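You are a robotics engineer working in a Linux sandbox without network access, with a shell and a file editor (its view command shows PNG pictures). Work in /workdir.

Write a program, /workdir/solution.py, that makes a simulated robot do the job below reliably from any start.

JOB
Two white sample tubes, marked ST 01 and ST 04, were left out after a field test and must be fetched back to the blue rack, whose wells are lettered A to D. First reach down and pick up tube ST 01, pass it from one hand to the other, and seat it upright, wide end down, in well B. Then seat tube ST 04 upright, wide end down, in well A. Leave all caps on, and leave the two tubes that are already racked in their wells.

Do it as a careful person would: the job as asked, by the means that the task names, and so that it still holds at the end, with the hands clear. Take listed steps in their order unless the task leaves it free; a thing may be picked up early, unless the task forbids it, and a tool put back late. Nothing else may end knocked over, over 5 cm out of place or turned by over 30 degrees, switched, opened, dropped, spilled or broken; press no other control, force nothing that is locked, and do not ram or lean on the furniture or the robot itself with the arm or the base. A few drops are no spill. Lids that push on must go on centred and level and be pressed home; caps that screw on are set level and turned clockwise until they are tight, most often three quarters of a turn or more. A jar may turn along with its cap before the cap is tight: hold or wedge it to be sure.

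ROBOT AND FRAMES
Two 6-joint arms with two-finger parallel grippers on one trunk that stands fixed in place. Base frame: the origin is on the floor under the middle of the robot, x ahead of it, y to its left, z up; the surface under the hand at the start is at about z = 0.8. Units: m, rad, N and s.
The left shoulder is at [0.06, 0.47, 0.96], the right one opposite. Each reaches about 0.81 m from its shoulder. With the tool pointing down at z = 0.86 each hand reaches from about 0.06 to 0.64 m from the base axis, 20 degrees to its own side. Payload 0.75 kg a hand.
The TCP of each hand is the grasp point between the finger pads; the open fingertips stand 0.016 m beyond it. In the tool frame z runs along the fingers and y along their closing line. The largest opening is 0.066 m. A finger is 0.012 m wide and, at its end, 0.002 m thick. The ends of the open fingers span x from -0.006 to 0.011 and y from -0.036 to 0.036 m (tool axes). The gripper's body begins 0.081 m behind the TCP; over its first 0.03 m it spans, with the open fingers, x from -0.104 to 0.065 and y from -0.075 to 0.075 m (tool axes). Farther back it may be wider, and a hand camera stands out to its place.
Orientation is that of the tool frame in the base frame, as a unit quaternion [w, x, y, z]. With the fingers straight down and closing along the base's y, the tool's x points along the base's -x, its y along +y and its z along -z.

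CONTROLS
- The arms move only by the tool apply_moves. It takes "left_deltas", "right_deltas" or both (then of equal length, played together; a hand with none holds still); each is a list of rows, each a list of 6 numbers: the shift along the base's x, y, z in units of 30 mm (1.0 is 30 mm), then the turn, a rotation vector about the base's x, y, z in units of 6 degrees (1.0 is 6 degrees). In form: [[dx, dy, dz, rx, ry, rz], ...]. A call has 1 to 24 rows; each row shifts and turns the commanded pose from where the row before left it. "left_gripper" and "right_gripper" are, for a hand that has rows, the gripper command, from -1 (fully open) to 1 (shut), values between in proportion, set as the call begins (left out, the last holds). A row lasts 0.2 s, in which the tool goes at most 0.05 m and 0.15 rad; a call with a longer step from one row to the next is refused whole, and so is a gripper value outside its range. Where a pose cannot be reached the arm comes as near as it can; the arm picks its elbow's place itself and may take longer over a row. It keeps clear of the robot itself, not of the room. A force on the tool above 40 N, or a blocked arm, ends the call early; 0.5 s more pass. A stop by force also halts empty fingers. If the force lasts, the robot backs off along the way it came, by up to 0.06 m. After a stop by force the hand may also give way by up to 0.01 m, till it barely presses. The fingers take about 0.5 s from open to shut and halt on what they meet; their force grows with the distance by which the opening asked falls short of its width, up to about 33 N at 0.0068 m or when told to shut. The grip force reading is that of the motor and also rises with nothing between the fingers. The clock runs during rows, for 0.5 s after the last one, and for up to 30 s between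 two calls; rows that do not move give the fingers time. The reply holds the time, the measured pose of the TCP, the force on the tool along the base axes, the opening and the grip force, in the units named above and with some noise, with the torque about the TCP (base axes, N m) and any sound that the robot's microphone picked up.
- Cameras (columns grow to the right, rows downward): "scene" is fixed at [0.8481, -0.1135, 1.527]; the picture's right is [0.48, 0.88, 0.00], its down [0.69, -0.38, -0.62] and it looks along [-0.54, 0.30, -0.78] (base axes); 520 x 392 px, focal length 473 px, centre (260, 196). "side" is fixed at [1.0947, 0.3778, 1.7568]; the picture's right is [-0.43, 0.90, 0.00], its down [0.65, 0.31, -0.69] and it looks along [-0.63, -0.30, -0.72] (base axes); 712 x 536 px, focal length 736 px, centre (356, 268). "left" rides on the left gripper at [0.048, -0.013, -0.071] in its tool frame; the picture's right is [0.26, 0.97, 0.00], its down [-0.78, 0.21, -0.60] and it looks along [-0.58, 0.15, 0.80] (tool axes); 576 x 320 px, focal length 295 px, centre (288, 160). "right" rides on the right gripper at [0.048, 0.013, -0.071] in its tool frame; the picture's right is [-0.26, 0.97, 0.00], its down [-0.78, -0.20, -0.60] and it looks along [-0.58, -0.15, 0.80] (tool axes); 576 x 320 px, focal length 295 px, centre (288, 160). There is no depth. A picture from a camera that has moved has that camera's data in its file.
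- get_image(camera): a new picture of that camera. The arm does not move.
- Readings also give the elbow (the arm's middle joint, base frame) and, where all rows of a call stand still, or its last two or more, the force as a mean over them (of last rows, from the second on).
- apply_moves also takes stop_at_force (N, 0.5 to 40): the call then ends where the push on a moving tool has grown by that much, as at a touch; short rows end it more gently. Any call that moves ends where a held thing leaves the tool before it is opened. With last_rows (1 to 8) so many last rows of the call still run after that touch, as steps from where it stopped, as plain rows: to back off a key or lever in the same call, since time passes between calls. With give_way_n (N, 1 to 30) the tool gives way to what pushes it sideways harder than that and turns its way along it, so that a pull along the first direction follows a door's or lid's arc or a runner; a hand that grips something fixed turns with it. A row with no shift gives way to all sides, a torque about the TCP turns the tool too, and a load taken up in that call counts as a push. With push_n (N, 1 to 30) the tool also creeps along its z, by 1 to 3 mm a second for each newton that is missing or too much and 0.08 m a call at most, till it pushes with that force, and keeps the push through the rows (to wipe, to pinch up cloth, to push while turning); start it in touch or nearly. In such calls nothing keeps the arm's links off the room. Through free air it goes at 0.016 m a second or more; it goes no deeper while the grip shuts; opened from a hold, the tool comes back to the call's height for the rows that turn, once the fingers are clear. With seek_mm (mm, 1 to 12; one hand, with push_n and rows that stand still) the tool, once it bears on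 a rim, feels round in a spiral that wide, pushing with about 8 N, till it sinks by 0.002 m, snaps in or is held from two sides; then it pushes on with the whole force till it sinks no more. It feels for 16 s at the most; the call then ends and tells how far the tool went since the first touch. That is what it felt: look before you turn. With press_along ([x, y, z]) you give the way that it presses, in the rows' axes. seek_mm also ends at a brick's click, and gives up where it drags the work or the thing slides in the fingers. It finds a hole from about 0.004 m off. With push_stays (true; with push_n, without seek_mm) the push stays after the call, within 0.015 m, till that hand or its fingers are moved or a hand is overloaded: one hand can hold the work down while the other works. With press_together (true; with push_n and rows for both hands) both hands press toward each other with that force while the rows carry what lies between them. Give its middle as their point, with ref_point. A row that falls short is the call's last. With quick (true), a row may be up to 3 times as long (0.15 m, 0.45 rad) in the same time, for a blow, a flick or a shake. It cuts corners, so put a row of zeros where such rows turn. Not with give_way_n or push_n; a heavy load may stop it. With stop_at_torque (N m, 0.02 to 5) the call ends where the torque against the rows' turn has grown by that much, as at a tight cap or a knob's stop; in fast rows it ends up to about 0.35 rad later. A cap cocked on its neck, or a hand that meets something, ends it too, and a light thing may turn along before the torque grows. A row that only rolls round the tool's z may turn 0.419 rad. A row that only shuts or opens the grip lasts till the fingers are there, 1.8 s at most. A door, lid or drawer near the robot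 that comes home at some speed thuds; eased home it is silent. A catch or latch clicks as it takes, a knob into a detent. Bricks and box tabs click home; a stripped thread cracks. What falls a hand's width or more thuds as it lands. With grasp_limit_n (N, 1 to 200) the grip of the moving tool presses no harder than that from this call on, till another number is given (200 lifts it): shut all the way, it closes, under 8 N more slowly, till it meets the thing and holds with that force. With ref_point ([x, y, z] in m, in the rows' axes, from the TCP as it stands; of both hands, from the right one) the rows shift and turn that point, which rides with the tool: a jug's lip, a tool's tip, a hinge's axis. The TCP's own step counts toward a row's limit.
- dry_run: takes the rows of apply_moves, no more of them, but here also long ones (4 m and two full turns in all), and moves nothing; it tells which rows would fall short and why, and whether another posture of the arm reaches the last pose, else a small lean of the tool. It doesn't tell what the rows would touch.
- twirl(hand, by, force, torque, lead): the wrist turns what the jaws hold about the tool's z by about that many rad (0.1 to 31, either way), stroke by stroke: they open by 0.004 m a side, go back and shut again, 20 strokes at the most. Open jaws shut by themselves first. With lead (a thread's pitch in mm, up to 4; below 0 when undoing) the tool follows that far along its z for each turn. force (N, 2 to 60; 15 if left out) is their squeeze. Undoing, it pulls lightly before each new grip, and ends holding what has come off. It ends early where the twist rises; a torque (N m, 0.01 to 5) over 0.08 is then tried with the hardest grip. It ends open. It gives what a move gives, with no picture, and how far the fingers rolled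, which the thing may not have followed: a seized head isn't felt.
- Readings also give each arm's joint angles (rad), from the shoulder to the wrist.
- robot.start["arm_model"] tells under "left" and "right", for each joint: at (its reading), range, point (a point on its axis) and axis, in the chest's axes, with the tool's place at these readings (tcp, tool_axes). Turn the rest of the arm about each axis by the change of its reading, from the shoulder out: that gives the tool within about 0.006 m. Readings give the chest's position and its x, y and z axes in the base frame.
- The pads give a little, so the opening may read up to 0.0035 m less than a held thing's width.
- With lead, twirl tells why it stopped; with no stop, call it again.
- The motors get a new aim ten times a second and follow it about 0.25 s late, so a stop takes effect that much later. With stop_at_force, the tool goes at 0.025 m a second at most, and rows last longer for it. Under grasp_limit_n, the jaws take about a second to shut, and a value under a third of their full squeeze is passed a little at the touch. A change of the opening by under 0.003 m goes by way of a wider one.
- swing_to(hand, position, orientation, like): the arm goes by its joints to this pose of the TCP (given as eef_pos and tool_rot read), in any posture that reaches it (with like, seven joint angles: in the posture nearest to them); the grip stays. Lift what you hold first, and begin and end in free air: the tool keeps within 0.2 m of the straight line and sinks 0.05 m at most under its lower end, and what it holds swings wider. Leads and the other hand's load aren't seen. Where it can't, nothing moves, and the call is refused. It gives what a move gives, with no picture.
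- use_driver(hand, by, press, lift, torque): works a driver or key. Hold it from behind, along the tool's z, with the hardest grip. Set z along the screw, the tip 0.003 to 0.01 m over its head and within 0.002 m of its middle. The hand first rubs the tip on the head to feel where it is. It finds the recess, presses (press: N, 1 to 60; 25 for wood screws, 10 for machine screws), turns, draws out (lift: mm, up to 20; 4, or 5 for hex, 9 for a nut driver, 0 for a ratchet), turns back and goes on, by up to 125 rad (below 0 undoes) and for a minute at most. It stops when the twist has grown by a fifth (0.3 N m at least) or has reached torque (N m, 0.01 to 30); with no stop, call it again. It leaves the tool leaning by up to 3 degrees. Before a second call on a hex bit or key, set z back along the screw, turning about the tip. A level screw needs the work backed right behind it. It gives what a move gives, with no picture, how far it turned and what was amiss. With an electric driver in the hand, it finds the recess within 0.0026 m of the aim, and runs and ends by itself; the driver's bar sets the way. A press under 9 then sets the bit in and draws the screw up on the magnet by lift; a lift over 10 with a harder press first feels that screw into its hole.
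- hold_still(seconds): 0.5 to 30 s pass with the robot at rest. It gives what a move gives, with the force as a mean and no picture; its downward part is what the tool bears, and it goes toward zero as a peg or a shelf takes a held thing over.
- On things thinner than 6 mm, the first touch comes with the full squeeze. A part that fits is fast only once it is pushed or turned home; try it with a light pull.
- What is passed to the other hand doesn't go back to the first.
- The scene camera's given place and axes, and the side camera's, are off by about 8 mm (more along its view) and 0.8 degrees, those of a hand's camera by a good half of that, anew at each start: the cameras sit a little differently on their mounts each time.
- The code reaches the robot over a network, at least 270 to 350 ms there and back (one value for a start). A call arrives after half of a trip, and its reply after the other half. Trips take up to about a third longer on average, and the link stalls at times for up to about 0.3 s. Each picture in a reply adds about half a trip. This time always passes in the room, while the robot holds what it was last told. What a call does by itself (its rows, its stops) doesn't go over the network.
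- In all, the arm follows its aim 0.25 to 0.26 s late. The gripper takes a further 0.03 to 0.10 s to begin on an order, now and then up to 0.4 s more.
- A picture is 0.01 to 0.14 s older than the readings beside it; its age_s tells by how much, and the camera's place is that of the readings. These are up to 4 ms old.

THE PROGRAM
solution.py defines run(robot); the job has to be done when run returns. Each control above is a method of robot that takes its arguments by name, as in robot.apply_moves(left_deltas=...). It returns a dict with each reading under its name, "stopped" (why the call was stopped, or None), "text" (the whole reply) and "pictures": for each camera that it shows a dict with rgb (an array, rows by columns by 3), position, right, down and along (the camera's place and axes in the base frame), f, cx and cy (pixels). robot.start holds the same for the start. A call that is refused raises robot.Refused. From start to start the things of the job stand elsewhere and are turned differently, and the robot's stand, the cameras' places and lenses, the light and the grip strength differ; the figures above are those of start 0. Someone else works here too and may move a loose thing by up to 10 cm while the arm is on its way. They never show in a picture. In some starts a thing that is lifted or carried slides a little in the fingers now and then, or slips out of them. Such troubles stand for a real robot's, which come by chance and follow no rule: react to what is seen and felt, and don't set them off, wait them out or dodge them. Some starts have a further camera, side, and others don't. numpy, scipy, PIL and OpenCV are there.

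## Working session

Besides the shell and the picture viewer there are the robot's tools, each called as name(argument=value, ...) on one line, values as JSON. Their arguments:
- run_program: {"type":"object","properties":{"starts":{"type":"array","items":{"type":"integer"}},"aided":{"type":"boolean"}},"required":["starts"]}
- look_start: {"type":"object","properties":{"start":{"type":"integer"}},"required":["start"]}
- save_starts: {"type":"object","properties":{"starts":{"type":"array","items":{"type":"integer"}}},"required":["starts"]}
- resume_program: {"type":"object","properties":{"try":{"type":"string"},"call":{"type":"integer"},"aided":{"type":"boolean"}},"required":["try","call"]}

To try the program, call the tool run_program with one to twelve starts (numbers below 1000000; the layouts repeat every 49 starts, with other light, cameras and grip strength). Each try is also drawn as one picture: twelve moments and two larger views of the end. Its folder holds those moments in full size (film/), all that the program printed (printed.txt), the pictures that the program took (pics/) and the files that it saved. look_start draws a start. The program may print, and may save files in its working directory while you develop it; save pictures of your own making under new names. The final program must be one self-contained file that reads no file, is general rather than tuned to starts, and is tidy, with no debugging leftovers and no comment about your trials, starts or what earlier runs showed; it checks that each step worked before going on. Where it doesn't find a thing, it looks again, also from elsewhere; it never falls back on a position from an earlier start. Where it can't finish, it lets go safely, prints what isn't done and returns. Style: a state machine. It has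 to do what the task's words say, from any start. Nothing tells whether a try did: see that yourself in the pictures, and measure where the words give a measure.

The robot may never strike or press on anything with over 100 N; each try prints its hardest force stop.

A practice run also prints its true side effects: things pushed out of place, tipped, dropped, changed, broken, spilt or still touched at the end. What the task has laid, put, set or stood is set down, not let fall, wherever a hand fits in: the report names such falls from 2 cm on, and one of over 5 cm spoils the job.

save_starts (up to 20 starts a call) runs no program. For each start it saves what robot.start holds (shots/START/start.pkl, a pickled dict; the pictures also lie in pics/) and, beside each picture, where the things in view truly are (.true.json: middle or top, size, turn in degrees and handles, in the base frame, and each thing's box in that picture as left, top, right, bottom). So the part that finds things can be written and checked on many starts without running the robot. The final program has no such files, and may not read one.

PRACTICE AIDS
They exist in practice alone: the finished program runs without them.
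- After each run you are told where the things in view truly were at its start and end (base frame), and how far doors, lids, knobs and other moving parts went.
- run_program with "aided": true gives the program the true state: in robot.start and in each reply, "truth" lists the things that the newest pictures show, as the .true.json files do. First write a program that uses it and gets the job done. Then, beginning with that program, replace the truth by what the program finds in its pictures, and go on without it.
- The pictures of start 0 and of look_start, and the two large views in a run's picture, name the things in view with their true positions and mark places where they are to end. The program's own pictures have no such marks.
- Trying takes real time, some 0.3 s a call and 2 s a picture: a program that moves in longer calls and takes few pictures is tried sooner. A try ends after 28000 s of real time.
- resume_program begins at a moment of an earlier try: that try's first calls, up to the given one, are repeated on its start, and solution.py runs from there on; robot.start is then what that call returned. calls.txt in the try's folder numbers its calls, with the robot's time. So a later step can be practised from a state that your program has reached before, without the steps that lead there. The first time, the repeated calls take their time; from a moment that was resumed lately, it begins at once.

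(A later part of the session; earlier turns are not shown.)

View /workdir/dev/m0.png

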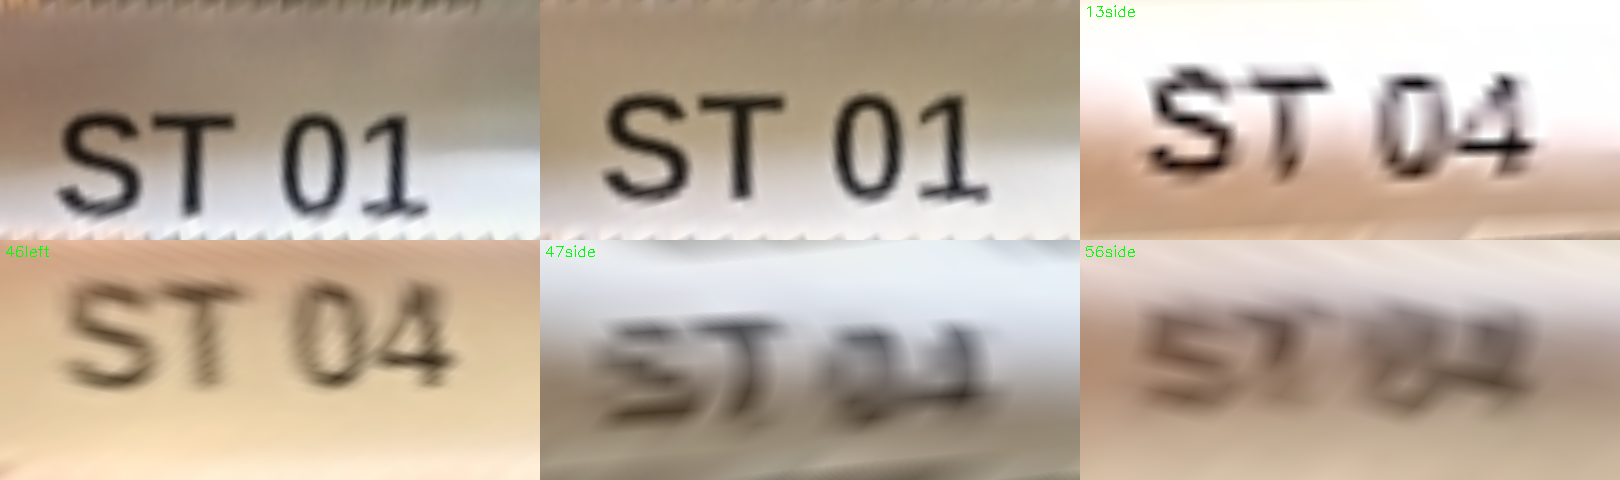

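```bash
cd /workdir; ls; ls dev; wc -l dev/*.py; cat dev/p0_base.py
```

```text
dev
pics
runs
shots
solution.py
start0
__pycache__
ba.py
kin.py
lib.py
m0.png
m1.png
mont.py
p0_base.py
p1_vision.py
summ.py
t1.py
t10.py
t2.py
t3.py
t4.py
t5.py
t6.py
t7.py
t8.py
t9.py
   30 dev/ba.py
   69 dev/kin.py
   32 dev/lib.py
   11 dev/mont.py
   99 dev/p0_base.py
  418 dev/p1_vision.py
   14 dev/summ.py
   13 dev/t1.py
   30 dev/t10.py
   37 dev/t2.py
   17 dev/t3.py
   44 dev/t4.py
   12 dev/t5.py
   21 dev/t6.py
   17 dev/t7.py
   42 dev/t8.py
   20 dev/t9.py
  926 total
"""Fetches the sample tubes ST 01 and ST 04 back to wells B and A of the blue rack."""
import itertools

import cv2
import numpy as np
from scipy.ndimage import gaussian_filter1d, maximum_filter1d
from scipy.spatial.transform import Rotation

UP = np.array([0.0, 0.0, 1.0])
TABLE_Z = 0.8
DEG = np.pi / 180
RANDOM = np.random.default_rng(0)


# ------------------------------------------------------------------ geometry

def unit(v):
    return v / np.maximum(np.linalg.norm(v, axis=-1, keepdims=True), 1e-12)


def turn(vector):
    return Rotation.from_rotvec(vector).as_matrix()


def turn_vector(matrix):
    return Rotation.from_matrix(matrix).as_rotvec()


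def about(axis, angle):
    """Rotation matrix about the x (0), y (1) or z (2) axis."""
    i, j = (axis + 1) % 3, (axis + 2) % 3
    matrix = np.eye(3)
    matrix[i, i] = matrix[j, j] = np.cos(angle)
    matrix[j, i], matrix[i, j] = np.sin(angle), -np.sin(angle)
    return matrix


def angle_between(a, b):
    return np.arctan2(np.linalg.norm(np.cross(a, b)), np.dot(a, b))


def swing(a, b):
    """The least rotation that takes direction a to direction b."""
    return turn(unit(np.cross(a, b)) * angle_between(a, b))


def ramp(value, full):
    return np.clip(value / full, 0.0, 1.0)


class Pose:
    """A rigid frame: position p and axes R (as columns)."""

    def __init__(self, p, R=None):
        self.p = np.array(p, float)
        self.R = np.eye(3) if R is None else np.array(R, float)

    def __matmul__(self, other):
        return Pose(self.point(other.p), self.R @ other.R)

    @property
    def axis(self):
        return self.R[:, 2]

    def inverse(self):
        return Pose(-self.R.T @ self.p, self.R.T)

    def point(self, local):
        return np.asarray(local) @ self.R.T + self.p

    def local(self, points):
        return (points - self.p) @ self.R

    def at(self, height):
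        """The point at this height on the frame's z axis."""
        return self.p + np.multiply.outer(height, self.axis)

    def shifted(self, offset):
        return Pose(self.p + offset, self.R)

    def turned(self, rotation, pivot):
        return Pose(pivot + rotation @ (self.p - pivot), rotation @ self.R)

    def nudged(self, step, pivot):
        """Turned by step[3:] about the pivot, then shifted by step[:3]."""
        return self.turned(turn(step[3:]), pivot).shifted(step[:3])


def anneal(score, start, spread, rounds=6, count=300):
    """Random search for the best score near a start; score takes rows of parameters."""
    best, spread = np.array(start, float), np.array(spread, float)
    for _ in range(rounds):
        trials = best + RANDOM.normal(size=(count, len(best))) * spread
        trials[0] = best
        scores = score(trials)
        best = trials[np.argmax(scores)]
        spread *= 0.65
    return best, scores.max()
```

```bash
cd /workdir; cat dev/p1_vision.py
```

```text
# -------------------------------------------------------------------- pictures

BRIGHTER = np.ones(3) / 3
LESS_BLUE = np.array([0.8, 0.2, -0.5])
ANY_CHANGE = np.zeros(3)


class View:
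    """A picture, its camera's pose, and a mask of the pixels that show the room."""

    def __init__(self, picture):
        rgb = np.asarray(picture["rgb"], np.float32)[..., :3]
        self.image = np.dstack([rgb, np.ones(rgb.shape[:2], np.float32)])
        self.camera = Pose(picture["position"], Rotation.from_matrix(np.column_stack(
            [picture["right"], picture["down"], picture["along"]])).as_matrix())
        self.f = picture["f"]
        self.centre = np.array([picture["cx"], picture["cy"]]) - 0.5

    def project(self, points):
        q = self.camera.local(points)
        return q[..., :2] / np.maximum(q[..., 2:], 1e-4) * self.f + self.centre

    def rays(self, pixels):
        return unit(np.insert((pixels - self.centre) / self.f, 2, 1.0, -1)) @ self.camera.R.T

    def pixel_size(self, point):
        return max(self.camera.local(point)[2], 0.02) / self.f

    def sample(self, pixels):
        """The colours at these pixels, and whether each is in sight."""
        flat = np.clip(pixels.reshape(-1, 2), -9, 9999).astype(np.float32)
        padded = np.pad(flat, ((0, -len(flat) % 512), (0, 0))).reshape(-1, 512, 2)
        found = cv2.remap(self.image, padded, None, cv2.INTER_LINEAR).reshape(-1, 4)
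        found = found[:len(flat)].reshape(*pixels.shape[:-1], 4)
        return found[..., :3], found[..., 3] > 0.99

    def look(self, points):
        return self.sample(self.project(points))

    def hide(self, corners, margin=0):
        """Masks the convex body with these corners."""
        corners = corners[self.camera.local(corners)[:, 2] > 0.005]
        if len(corners) > 2:
            hull = cv2.convexHull(self.project(corners).round().astype(np.int32))
            mask = np.zeros(self.image.shape[:2], np.uint8)
            cv2.fillConvexPoly(mask, hull, 1)
            cv2.polylines(mask, [hull], True, 1, 2 * margin + 1)
            self.image[mask > 0, 3] = 0


class Edges:
    """Short stretches of a model's edges, each with the colour change expected across it."""
    STEPS = np.linspace(0.1, 0.9, 7)

    def __init__(self):
        self.points, self.across, self.change = [], [], []

    def add(self, points, across, change):
        self.points.append(points)
        self.across.append(np.broadcast_to(across, points.shape))
        self.change.append(change)

    def line(self, a, b, across, change, pieces=1):
        for i in range(pieces):
            self.add(a + np.outer((i + self.STEPS) / pieces, b - a), across, change)

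    def arc(self, centre, first, second, radius, span, change, across=None):
        angles = span[0] + self.STEPS * (span[1] - span[0])
        radial = np.outer(np.cos(angles), first) + np.outer(np.sin(angles), second)
        self.add(centre + radius * radial, radial if across is None else across, change)

    def drop(self, is_hidden):
        keep = ~is_hidden(np.array(self.points)).any(1)
        self.points, self.across, self.change = (
            list(itertools.compress(part, keep)) for part in (self.points, self.across, self.change))


def measure_edges(view, edges, pivot, offsets):
    """Per stretch in sight: the edge strength at each pixel offset across it, and the
    pixels that it travels per unit of shift and of turn about the pivot."""
    points, across, change = map(np.array, (edges.points, edges.across, edges.change))
    if not len(points):
        return np.zeros((0, len(offsets))), np.zeros((0, 6))
    pixels = view.project(points)
    normals = unit(np.gradient(pixels, axis=1))[..., ::-1] * [1, -1]
    outward = view.project(points + 1e-4 * across) - pixels
    normals *= np.sign((normals * outward).sum((1, 2)))[:, None, None]
    colours, seen = view.sample(pixels[:, :, None] + normals[:, :, None] * offsets[:, None])
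    clear = seen.all(1)
    pitch = offsets[1] - offsets[0]
    slope = gaussian_filter1d(colours.mean(1), 0.8 / pitch, axis=1, order=1, mode="nearest") / pitch
    strength = np.where(change.any(1)[:, None], np.maximum(np.einsum("ntc,nc->nt", slope, change), 0),
                        np.sqrt((slope ** 2).mean(2)))
    strength[maximum_filter1d(~clear, int(4 / pitch) + 1, axis=1)] = 0
    middle = len(Edges.STEPS) // 2
    centre, normal = points[:, middle], normals[:, middle]
    shift = np.stack([((view.project(centre + 1e-5 * e) - pixels[:, middle]) * normal).sum(1) / 1e-5
                      for e in np.eye(3)], 1)
    usable = clear[:, len(offsets) // 2] & (view.camera.local(centre)[:, 2] > 0.02)
    return strength[usable], np.hstack([shift, np.cross(centre - pivot, shift)])[usable]


class Fit:
    """A fitted pose, with its uncertainty and how many of its edges were in sight and found."""

    def __init__(self, pose, covariance=None, in_sight=0, found=0):
        self.pose, self.in_sight, self.found = pose, in_sight, found
        self.error = np.full(6, np.inf) if covariance is None else np.sqrt(np.diag(covariance))
        self.support = found / max(in_sight, 1)


def fit_edges(views, model, pose, anchor, slack, prior=None, reaches=(5, 3, 2)):
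    """Moves a model until its edges lie on those of the pictures.

    model(pose, view) gives its Edges. The anchor is the model's point about which it is
    turned; slack (6 x 6) is the covariance of that point's shift and turn from the prior pose.
    """
    prior = prior or pose
    stiffness = np.linalg.inv(slack)
    fit = Fit(pose)
    for reach in reaches:
        pivot = pose.point(anchor)
        offsets = np.arange(-reach - 3, reach + 3.1, 0.5)
        strength, motion = (np.vstack(part) for part in zip(
            *(measure_edges(view, model(pose, view), pivot, offsets) for view in views)))
        if len(motion) < 6:
            return Fit(pose)
        drift = np.r_[pivot - prior.point(anchor), turn_vector(pose.R @ prior.R.T)]
        merit = strength / (strength + 10)
        rows = np.arange(len(motion))
        basis = np.linalg.cholesky(np.linalg.inv(stiffness + motion.T @ motion * 8 / len(rows) / reach ** 2))

        def score(trials):
            steps = trials @ basis.T
            places = np.clip((steps @ motion.T - offsets[0]) * 2, 0, len(offsets) - 1).round().astype(int)
            return merit[rows, places].sum(1) - 0.1 * ((steps + drift) @ stiffness * (steps + drift)).sum(1)

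        step = basis @ anneal(score, np.zeros(6), np.ones(6), count=600)[0] if reach > 2 else np.zeros(6)
        before, here, after = strength[:, :-2], strength[:, 1:-1], strength[:, 2:]
        peaks = (here > before) & (here >= after) & (np.minimum(before, after) > 0)
        places = offsets[1:-1] + 0.25 * (after - before) / np.maximum(2 * here - before - after, 1e-6)
        for _ in range(4):
            misses = places - (motion @ step)[:, None]
            weights = peaks * merit[:, 1:-1] / (1 + (misses / 0.8) ** 2) ** 2
            best = weights.argmax(1)
            weight = weights[rows, best] / 0.35 ** 2
            normal = stiffness + motion.T @ (motion * weight[:, None])
            step = np.linalg.solve(normal, motion.T @ (weight * places[rows, best]) - stiffness @ drift)
        pose = pose.nudged(step, pivot)
        found = peaks[rows, best] & (np.abs(misses[rows, best]) < 1) & (here[rows, best] > 3)
        fit = Fit(pose, np.linalg.inv(normal), len(rows), int(found.sum()))
    return fit


def slack_of(shift, tilt):
    return np.diag(np.r_[np.broadcast_to(shift, 3), np.broadcast_to(tilt, 3)] ** 2)


def facing(points, axes, camera):
    """Directions square to an axis: toward the camera, and sideways to it."""
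    toward = camera - points
    toward = unit(toward - (toward * axes).sum(-1, keepdims=True) * axes)
    return toward, np.cross(axes, toward)


def add_outline(edges, view, centre, axis, radius, heights, change, pieces=1):
    """Adds both outlines of a cylinder."""
    toward, side = facing(centre, axis, view.camera.p)
    lean = min(radius / max((view.camera.p - centre) @ toward, radius), 0.9)
    for sign in (-1, 1):
        out = lean * toward + sign * np.sqrt(1 - lean ** 2) * side
        low, high = (centre + h * axis + radius * out for h in heights)
        edges.line(low, high, out, change, pieces)


# ---------------------------------------------------------------------- fingers

def finger_outline(side, opening):
    """A finger's outline as its hand's camera sees it, in the tool frame."""
    outline = np.array([[0.0130, 0.0088, -0.002], [0.0092, 0.0015, 0.016], [0.0080, -0.0002, 0.016],
                        [-0.0005, -0.0002, 0.016], [-0.0067, 0.0014, -0.002]])
    return (outline + [0, opening / 2, 0]) * [1, side, 1]


def finger_corners(side, opening):
    """Corners of a wedge that encloses a finger, in the tool frame."""
    corners = np.array([(x, y, z) for z, xs, ys in ((0.016, (-0.001, 0.010), (0, 0.002)),
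                                                    (-0.045, (-0.022, 0.027), (0, 0.024)))
                        for x in xs for y in ys])
    return (corners + [0, opening / 2, 0]) * [1, side, 1]


def fit_fingers(view, tool, opening):
    """Finds the tool frame from the dark outline of the open fingers."""
    def model(pose, _):
        edges = Edges()
        for side in (-1, 1):
            a, b, c, d, e = pose.point(finger_outline(side, opening))
            edges.line(a, b, pose.R[:, 0], BRIGHTER, 3)
            edges.line(c, d, pose.axis, BRIGHTER, 2)
            edges.line(d, e, -pose.R[:, 0], BRIGHTER, 3)
        return edges

    edges = model(tool, view)
    points = np.array(edges.points)[:, 3]
    pixels = view.project(points)
    along = unit(view.project(np.array(edges.points)[:, 4]) - pixels)[:, ::-1] * [1, -1]
    outward = view.project(points + 1e-3 * np.array(edges.across)[:, 3]) - pixels
    normals = along * np.sign((along * outward).sum(1, keepdims=True))

    def score(shifts):
        pixels = view.project(points + shifts[:, None])
        total = 0
        for gap in (3, 7):
            outer, inner = (np.log(view.sample(pixels + s * gap * normals)[0].mean(-1) + 25) for s in (1, -1))
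            total = total + np.clip(outer - inner, -0.7, 0.7).mean(1) - 0.3 * inner.mean(1)
        return total

    shift = anneal(score, np.zeros(3), np.full(3, 0.005), rounds=7, count=1500)[0]
    return fit_edges([view], model, tool.shifted(shift), np.zeros(3), slack_of(0.005, 0.5 * DEG), tool,
                     (8, 5, 3, 2))


# ------------------------------------------------------------------------ tubes
# A tube's frame has its origin in the middle of the foot and z toward the cap.

TUBE_LENGTH = 0.195
FOOT_RADIUS = 0.0205
SHAFT_RADIUS = 0.0095
CAP_RADIUS = 0.011
TUBE_MIDDLE = 0.125
# Height and radius of the places by which a tube is known.
TUBE_SPOTS = np.array([
    (0.058, 0.0145), (0.081, 0.0100),                                       # collar, brown band
    (0.096, 0.0095), (0.111, 0.0095), (0.126, 0.0095), (0.141, 0.0095), (0.156, 0.0095),  # shaft
    (0.168, 0.0090), (0.187, 0.0110)])                                      # dark band, cap


def tube_pose(middle, axis):
    axis = unit(axis)
    return Pose(middle - TUBE_MIDDLE * axis, swing(UP, axis) if axis[2] > -0.99 else about(0, np.pi))


def tube_likeness(view, middles, axes):
    """How much the picture looks like a tube at each of these places: 0 to 1."""
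    toward, side = (v[:, None, None] for v in facing(middles, axes, view.camera.p))
    heights, radii = TUBE_SPOTS.T[:, :, None, None]
    lateral = np.array([-1.4, -0.55, 0, 0.55, 1.4])[:, None]
    forward = np.sqrt(np.maximum(1 - lateral ** 2, 0))
    colours, seen = view.look(middles[:, None, None] + (heights - TUBE_MIDDLE) * axes[:, None, None]
                              + radii * (lateral * side + forward * toward))
    logs = np.log(colours + 20)
    light = logs.mean(-1)[:, :, 1:4]
    shown = seen[:, :, 1:4].all(-1)

    def step(bright, dark, full):
        contrast = np.clip((light[:, bright] - light[:, dark]) / full, -1, 1)
        return np.where(shown[:, bright] & shown[:, dark], (contrast.mean(1) + contrast.min(1)) / 2, 0.3)

    bands = step(6, 7, 0.5) + step(8, 7, 0.5) + step(2, 1, 0.3) + 0.7 * step(0, 1, 0.3)
    outline = np.abs(logs[:, :, [0, 4]] - logs[:, :, [1, 3]]).max(-1)
    outline = np.where(seen[:, :, [0, 4]] & seen[:, :, [1, 3]], ramp(outline, 0.25), 0.3).mean(1).min(1)
    shaft = light[:, 2:7].max(-1)
    both = shown[:, 2:6] & shown[:, 3:7]
    uneven = np.where(both, ramp(np.abs(np.diff(shaft)), 0.4), 0.3).mean(1)
    tint = np.where(shown[:, 2:7], ramp(np.ptp(logs[:, 2:7, 1:4], axis=-1).min(-1), 0.5), 0.3).mean(1)
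    murky = np.where(shown[:, 2:7], ramp(np.log(130) - shaft, 0.8), 0.2).mean(1)
    return (bands + 2 * outline - 2 * uneven - tint - 2 * murky) / 5.7


def tube_edges(pose, view):
    edges = Edges()
    for radius, heights, pieces in ((0.0137, (0.018, 0.046), 2), (0.0145, (0.053, 0.063), 1),
                                    (0.0101, (0.076, 0.088), 1), (SHAFT_RADIUS, (0.090, 0.162), 5),
                                    (0.0088, (0.167, 0.175), 1), (CAP_RADIUS, (0.179, 0.192), 1)):
        add_outline(edges, view, pose.p, pose.axis, radius, heights, ANY_CHANGE, pieces)
    toward, side = facing(pose.at(TUBE_MIDDLE), pose.axis, view.camera.p)
    eye = pose.local(view.camera.p)[2]
    rings = [(0.0890, SHAFT_RADIUS, BRIGHTER), (0.1630, SHAFT_RADIUS, -BRIGHTER), (0.0522, 0.0135, BRIGHTER),
             (0.1775, CAP_RADIUS if eye > 0.1775 else 0.0088, BRIGHTER)]
    for (height, radius, change), span in itertools.product(rings, ((-0.9, 0), (0, 0.9))):
        edges.arc(pose.at(height), toward, side, radius, span, change, pose.axis)
    if eye > 0:
        for span in ((-1.5, -0.75), (-0.75, 0), (0, 0.75), (0.75, 1.5)):
            edges.arc(pose.p, toward, side, FOOT_RADIUS, span, ANY_CHANGE)
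    return edges


def tube_corners(pose):
    """Corners of two convex bodies that together enclose a tube."""
    ring = np.array([(np.cos(a), np.sin(a), 0) for a in np.arange(8) * np.pi / 4])
    return [pose.point(np.vstack([radius * ring + h * UP for h in heights]))
            for radius, heights in ((0.015, (0, 0.066)), (CAP_RADIUS, (0.066, TUBE_LENGTH)))]


def search_tubes(view, middles, axes, slack, most=4):
    """The tubes that a picture shows at or near the given trial places, as (likeness, Fit)."""
    within = view.look(middles)[1] | view.look(middles + 0.04 * axes)[1] | view.look(middles - 0.04 * axes)[1]
    middles, axes = middles[within], axes[within]
    if not len(middles):
        return []
    scores = np.concatenate([tube_likeness(view, middles[i:i + 4000], axes[i:i + 4000])
                             for i in range(0, len(middles), 4000)])
    found = []
    for _ in range(most):
        i = np.argmax(scores)
        if scores[i] < 0.3:
            break
        spread = np.minimum(np.sqrt(np.diag(slack)), np.r_[[0.003] * 3, [3 * DEG] * 3])
        best, _ = anneal(lambda x: tube_likeness(view, x[:, :3], unit(x[:, 3:])),
                         np.r_[middles[i], axes[i]], spread, rounds=4, count=150)
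        reach = int(np.clip(0.004 / view.pixel_size(middles[i]), 3, 10))
        fit = fit_edges([view], tube_edges, tube_pose(best[:3], best[3:]), TUBE_MIDDLE * UP, slack,
                        tube_pose(middles[i], axes[i]), (reach, 3, 2))
        found.append((tube_likeness(view, fit.pose.at(TUBE_MIDDLE)[None], fit.pose.axis[None])[0], fit))
        sight = unit(middles[i] - view.camera.p)
        scores[np.linalg.norm(np.cross(middles - middles[i], sight), axis=1) < 0.015] = -1
    return sorted(found, key=lambda pair: -pair[0] - pair[1].support)


# ------------------------------------------------------------------------- rack
# The rack's frame lies on the table amid the wells, with y toward A and the letters at -x.

WELL_Y = {"A": 0.099, "B": 0.033, "C": -0.033, "D": -0.099}
WELL_FLOOR, WELL_RIM = 0.008, 0.038
WELL_RADIUS, WALL_RADIUS = 0.0239, 0.0272
PLATE = np.array([(-0.0453, -0.1344), (0.037, -0.1344), (0.037, 0.1344), (-0.0453, 0.1344)])


def well_pose(rack, letter):
    return rack @ Pose([0, WELL_Y[letter], WELL_FLOOR])


def blueness(colours):
    return ramp((colours[..., 2] - colours[..., 0]) / (colours[..., 2] + colours[..., 0] + 20) - 0.12, 0.15)


def rack_likeness(view, origins, rotations):
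    """How much the picture looks like the rack in each of these poses: 0 to 1."""
    def rectangle(margin):
        corners = PLATE + np.sign(PLATE) * margin
        return np.vstack([np.linspace(corners[i - 1], corners[i], 6 + 6 * (i % 2 == 0), endpoint=False)
                          for i in range(4)])

    rims = [(0.02 * np.cos(a), y + 0.02 * np.sin(a), WELL_RIM) for y in WELL_Y.values() for a in range(6)]
    inside = np.vstack([np.insert(rectangle(-0.006), 2, WELL_FLOOR, 1), rims])
    outside = np.insert(np.vstack([rectangle(0.008), rectangle(0.025)]), 2, 0.004, 1)
    total = 0
    for points, sign in ((inside, 1), (outside, -1)):
        colours, seen = view.look(origins[:, None] + np.einsum("nij,kj->nki", rotations, points))
        total = total + np.where(seen, sign * (blueness(colours) - 0.5), 0).mean(1)
    return total


def rack_edges(pose, view):
    edges = Edges()
    x, y = pose.R[:, 0], pose.R[:, 1]
    eye = pose.local(view.camera.p)
    for well in WELL_Y.values():
        centre = pose.point([0, well, WELL_RIM])
        toward, side = facing(centre, pose.axis, view.camera.p)
        for start in np.arange(-6, 6) * np.pi / 6:
            span = (start, start + np.pi / 6)
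            near = abs(start + np.pi / 12) < np.pi / 2
            edges.arc(centre, toward, side, WELL_RADIUS, span, BRIGHTER)
            edges.arc(centre, toward, side, WALL_RADIUS, span, -BRIGHTER if near else ANY_CHANGE)
        add_outline(edges, view, pose.point([0, well, 0]), pose.axis, WALL_RADIUS, (0.012, 0.034), ANY_CHANGE)
    for a, b in zip(PLATE, np.roll(PLATE, -1, 0)):
        out = unit(np.array([b[1] - a[1], a[0] - b[0]]))
        faces_camera = (eye[:2] - a) @ out > 0
        for height, change in (((0.0076, -BRIGHTER), (0.0017, LESS_BLUE)) if faces_camera
                               else ((0.0076, LESS_BLUE),)):
            edges.line(pose.point([*a, height]), pose.point([*b, height]), out[0] * x + out[1] * y, change,
                       round(np.linalg.norm(b - a) / 0.027))

    def behind_a_wall(points):
        local = pose.local(points)
        sight = (eye - local) / np.maximum(eye[2] - local[..., 2:], 1e-3)
        rises = np.maximum(WELL_RIM - local[..., 2:], 0) * np.linspace(0.1, 1, 8)
        passing = local[..., None, :2] + rises[..., None] * sight[..., None, :2]
        distance = np.min([np.hypot(passing[..., 0], passing[..., 1] - well) for well in WELL_Y.values()], 0)
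        return (distance.min(-1) < WALL_RADIUS - 0.0005) & (local[..., 2] < WELL_RIM - 0.004)

    edges.drop(behind_a_wall)
    return edges


def fit_rack(view, rack, shift, tilt):
    """The rack as this picture shows it, within about this shift and tilt of where it is expected."""
    def score(steps):
        return rack_likeness(view, rack.p + steps[:, :3], turn(steps[:, 3:]) @ rack.R)

    spread = np.r_[np.broadcast_to(shift, 3), np.broadcast_to(tilt, 3)]
    step, likeness = anneal(lambda steps: score(steps) - 0.004 * ((steps / spread) ** 2).sum(1),
                            np.zeros(6), spread, rounds=7, count=500)
    if likeness < 0.15:
        return Fit(rack)
    reach = int(np.clip(0.008 / view.pixel_size(rack.p), 4, 12))
    return fit_edges([view], rack_edges, rack.nudged(step, rack.p), np.zeros(3), slack_of(shift, tilt), rack,
                     (reach, 4, 3, 2))


def search_rack(view):
    """The rack anywhere on the table, in both of the ways round that it might stand."""
    rows, columns = np.nonzero(blueness(view.image) * view.image[..., 3] > 0.9)
    rays = view.rays(np.column_stack([columns, rows]))
    rays = rays[rays[:, 2] < -0.1]
    places = view.camera.p + rays * ((TABLE_Z + 0.02 - view.camera.p[2]) / rays[:, 2:])
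    places = places[(np.abs(places[:, :2] - [0.55, 0]) < [0.38, 0.6]).all(1)]
    if len(places) < 50:
        return []
    origins = places[RANDOM.integers(len(places), size=8000)] - 0.02 * UP
    rotations = turn(np.outer(RANDOM.uniform(-np.pi / 2, np.pi / 2, len(origins)), UP))
    i = np.argmax(rack_likeness(view, origins, rotations))
    return [fit_rack(view, Pose(origins[i], rotations[i] @ about(2, half_turn)), (0.015, 0.015, 0.008),
                     (DEG, DEG, 6 * DEG)) for half_turn in (0, np.pi)]
```

```bash
cd /workdir; cat dev/lib.py dev/kin.py dev/mont.py; cat solution.py
```

```text
import glob,pickle,json,os,sys,time
sys.path.insert(0,'/workdir/dev')
for _f in sorted(glob.glob('/workdir/dev/p[0-9]_*.py')): exec(compile(open(_f).read(),_f,'exec'))
from mont import mont
def q2R(q): return Rotation.from_quat([q[1],q[2],q[3],q[0]]).as_matrix()
def start(s): return pickle.load(open(f'/workdir/shots/{s}/start.pkl','rb'))
def truth(s):
    T={}
    for f in glob.glob(f'/workdir/shots/{s}/pics/*.true.json'):
        for t in json.load(open(f))['things']: T[(t['name'],tuple(t.get('centre',t.get('top'))))]=t
    A=[np.array(k[1]) for k in T if k[0]=='rack well A'][0]
    loose=sorted([(np.array(k[1])-[0,0,.095],t['yaw']) for k,t in T.items() if k[0]=='sample tube' and k[1][2]<.9],key=lambda a:-a[0][0])
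    return Pose(A-[0,.099,.008]),loose
def draw(view,edgesets,k=2,box=None):
    im=cv2.resize(view.image[...,:3]*(.6+.4*view.image[...,3:]),None,fx=k,fy=k,interpolation=cv2.INTER_CUBIC).clip(0,255).astype(np.uint8).copy(); allp=[]
    for e in edgesets:
        for p in e.points:
            uv=(view.project(p)+.5)*k-.5
            if np.abs(uv).max()<5000: cv2.polylines(im,[(uv*16).astype(np.int32)],False,(0,255,0),1,cv2.LINE_AA,4); allp.append(uv)
    if box and allp:
        a=np.vstack(allp); lo=np.maximum(a.min(0)-box*k,0).astype(int); hi=(a.max(0)+box*k).astype(int)
        c=im[lo[1]:hi[1],lo[0]:hi[0]]
        if c.size: im=c
    return im
def hand_view(pic,r,h,cal=None):
    """returns view with camera corrected by finger calibration"""
    v=View(pic); tool=Pose(r[h+'_eef_pos'],q2R(r[h+'_tool_rot']))
    if cal is None:
        f=fit_fingers(v,tool,r[h+'_width']); cal=f.pose.inverse()@v.camera; v.ffit=f
    v.camera=tool@cal; v.cal=cal; v.tool=tool
    for s in(-1,1): v.hide(tool.point(finger_corners(s,r[h+'_width'])),3)
    return v
import numpy as np
from scipy.spatial.transform import Rotation as Rot
UP=np.array([0,0,1.])
def q2R(q): return Rot.from_quat([q[1],q[2],q[3],q[0]]).as_matrix()
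def rx(a): c,s=np.cos(a),np.sin(a); return np.array([[1,0,0],[0,c,-s],[0,s,c]])
def ry(a): c,s=np.cos(a),np.sin(a); return np.array([[c,0,s],[0,1,0],[-s,0,c]])
def rz(a): c,s=np.cos(a),np.sin(a); return np.array([[c,-s,0],[s,c,0],[0,0,1]])
def logR(R): return Rot.from_matrix(R).as_rotvec()
def expR(w): return Rot.from_rotvec(w).as_matrix()
T=np.array([[0,0,1],[0,1,0],[-1,0,0.]])
def tool(az,pitch,roll=0): return rz(np.radians(az))@ry(np.radians(pitch))@rx(np.radians(roll))@T
L1=np.hypot(.3,.06); B1=np.arctan2(.06,.3); L2=.3; L3=.1997
LO=np.array([-3.054,-1.815,.035,-3.054,-1.833,-3.054]); HI=np.array([3.054,1.222,3.107,3.054,2.199,3.054])
class Arm:
    def __init__(s,name):
        s.name=name; s.s=1 if name=='right' else -1; s.sh=np.array([.06,-.47*s.s,.96])
    def fk(s,q,full=False):
        A=rz(s.s*q[0]); e=s.sh+A@ry(q[1]+B1)@np.array([0,0,L1]); F=A@ry(q[1]+q[2]-np.pi/2); w=e+F[:,0]*L2
        R=F@rx(s.s*q[3])@ry(q[4])@rx(s.s*q[5])@T
        if full: return w+R[:,2]*L3,R,e,w
        return w+R[:,2]*L3,R
    def ik(s,p,R,near=None):
        w=p-R[:,2]*L3-s.sh; r=np.hypot(w[0],w[1]); d=np.linalg.norm(w)
        if d>L1+L2-.002 or d<.08: return None
        az=np.arctan2(w[1],w[0]); el=np.arctan2(w[2],r)
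        a1=np.arccos((L1**2+d*d-L2**2)/(2*L1*d)); a2=np.arccos((L2**2+d*d-L1**2)/(2*L2*d))
        q1=np.pi/2-el-a1-B1; fp=a2-el; q2=fp+np.pi/2-q1
        M=(rz(az)@ry(fp)).T@R@T.T
        b=np.arccos(np.clip(M[0,0],-1,1)); out=[]
        for sg in (1,-1):
            a=np.arctan2(sg*M[1,0],-sg*M[2,0]); c=np.arctan2(sg*M[0,1],sg*M[0,2])
            q=np.array([s.s*az,q1,q2,s.s*a,sg*b,s.s*c])
            if np.all(q>LO) and np.all(q<HI): out.append(q)
        if not out: return None
        ref=np.zeros(6) if near is None else near
        return min(out,key=lambda q:abs(q[3]-ref[3])+abs(q[5]-ref[5])*.5)
class Bot:
    def __init__(s,robot):
        s.robot=robot; s.r=robot.start; s.arm={h:Arm(h) for h in('left','right')}; s.n=0
    def pose(s,h): return np.array(s.r[h+'_eef_pos']),q2R(s.r[h+'_tool_rot'])
    def q(s,h): return np.delete(np.array(s.r[h+'_joint angles']),2)
    def rows(s,h,poses,grip=None,**kw):
        p,R=s.pose(h); rows=[]
        for p2,R2 in poses:
            rows.append([*((p2-p)/.03),*(logR(R2@R.T)/np.radians(6))]); p,R=p2,R2
        for i in range(0,len(rows),24):
            a={h+'_deltas':[[float(x) for x in r] for r in rows[i:i+24]]}
            if grip is not None: a[h+'_gripper']=grip
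            s.r=s.robot.apply_moves(**a,**kw)
            if s.r['stopped']: print('STOP',s.r['stopped']); break
    def line(s,h,p2,R2=None,step=.02,**kw):
        p,R=s.pose(h); R2=R if R2 is None else R2; w=logR(R2@R.T)
        n=int(max(np.linalg.norm(p2-p)/step,np.linalg.norm(w)/.1))+1
        s.rows(h,[(p+(p2-p)*t,expR(w*t)@R) for t in np.arange(1,n+1)/n]+[(p2,R2)],**kw)
    def joint(s,h,p2,R2,step=.025,**kw):
        q=s.q(h); q2=s.arm[h].ik(p2,R2,q)
        if q2 is None: print('no ik',h,p2); return False
        P=[s.arm[h].fk(q+(q2-q)*t) for t in np.linspace(0,1,11)]
        n=int(10*max(max(np.linalg.norm(a[0]-b[0])/step,np.linalg.norm(logR(a[1]@b[1].T))/.11) for a,b in zip(P,P[1:])))+1
        n=max(n,int(np.abs(q2-q).max()/.15)+1)
        s.rows(h,[s.arm[h].fk(q+(q2-q)*t) for t in np.arange(1,n+1)/n]+[(p2,R2)],**kw); return True
    def grip(s,h,g,**kw):
        s.r=s.robot.apply_moves(**{h+'_deltas':[[0]*6]*3,h+'_gripper':g},**kw)
    def pic(s,cam,tag=''):
        import pickle
        r=s.robot.get_image(camera=cam); p=r['pictures'][cam]
        pickle.dump(dict(pic=p,cam=cam,tag=tag,r={k:v for k,v in s.r.items() if k not in('pictures','truth')},truth=r.get('truth')),open(f'd{s.n:03d}_{cam}_{tag}.pkl','wb')); s.n+=1
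        s.truth=r.get('truth')
        return p
import sys,pickle,glob,numpy as np,cv2
def mont(ims,out,cols=3,w=576,h=320):
    rows=(len(ims)+cols-1)//cols; M=np.zeros((rows*h,cols*w,3),np.uint8)
    for i,(im,tag) in enumerate(ims):
        k=min(w/im.shape[1],h/im.shape[0]); im=cv2.resize(np.ascontiguousarray(im),None,fx=k,fy=k,interpolation=cv2.INTER_AREA if k<1 else cv2.INTER_CUBIC)[:h,:w]
        y,x=(i//cols)*h,(i%cols)*w; M[y:y+im.shape[0],x:x+im.shape[1]]=im
        cv2.putText(M,tag,(x+4,y+16),0,.5,(0,255,0),1)
    cv2.imwrite(out,M[...,::-1])
if __name__=='__main__':
    fs=sorted(glob.glob(sys.argv[1]+'/d*.pkl')); idx=eval(sys.argv[2]) if len(sys.argv)>2 else range(len(fs))
    mont([(pickle.load(open(fs[i],'rb'))['pic']['rgb'],fs[i].split('/')[-1]) for i in idx],'/workdir/dev/m0.png',int(sys.argv[3]) if len(sys.argv)>3 else 3)
import sys; sys.path.insert(0,'/workdir/dev')
from kin import *
def run(robot):
    b=Bot(robot); tr=robot.start['truth']
    tubes=[np.array(t['centre']) for t in tr if t['name']=='sample tube' and t['centre'][2]<.9]
    B=np.array([t['top'] for t in tr if t['name']=='rack well B'][0])
    print(tubes,B)
    for c in('scene','side','left','right'): b.pic(c,'start')
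    for h in('left','right'):
        p,R=b.pose(h); b.line(h,np.array([p[0],p[1],1.1]))
    b.joint('right',np.array([.3,-.3,1.1]),tool(30,70))
    t=tubes[0]; d=t-b.arm['left'].sh; az=np.degrees(np.arctan2(d[1],d[0])); u=rz(np.radians(az))[:,0]
    G=np.array([t[0],t[1],.91])
    b.joint('left',G-u*.12+UP*.17,tool(az,60)); b.pic('left','hi')
    for back,up,pi in((.12,.08,60),(.12,.03,45),(.08,0,45),(.08,0,30),(.04,0,30),(.04,-.05,45),(.04,.04,40)):
        b.joint('left',G-u*back+UP*up,tool(az,pi)); b.pic('left',f'b{back}_u{up}_p{pi}'); print(b.q('left'))
    b.pic('scene','a'); b.pic('side','a')
    b.joint('left',G-u*.12+UP*.2,tool(az,60))
    W=B+np.array([0,.03,.03])
    for az,pi,dist,up in((10,80,.16,.1),(10,60,.15,.05),(0,80,.10,.06),(30,70,.2,.15)):
        u=rz(np.radians(az))[:,0]
        b.joint('right',W-u*dist+UP*up,tool(az,pi)); b.pic('right',f'rack{az}_{pi}'); print(b.q('right'))
    b.joint('right',np.array([.33,-.15,1.15]),tool(70,30))
    b.joint('left',np.array([.36,.06,1.15]),tool(-80,30)); b.pic('left','face'); b.pic('right','face'); b.pic('scene','face'); b.pic('side','face')
    b.grip('left',-.1); print(b.r['left_width']); b.pic('left','half'); b.grip('left',1);  print(b.r['left_width']); b.pic('left','shut');b.pic('right','shut')
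```

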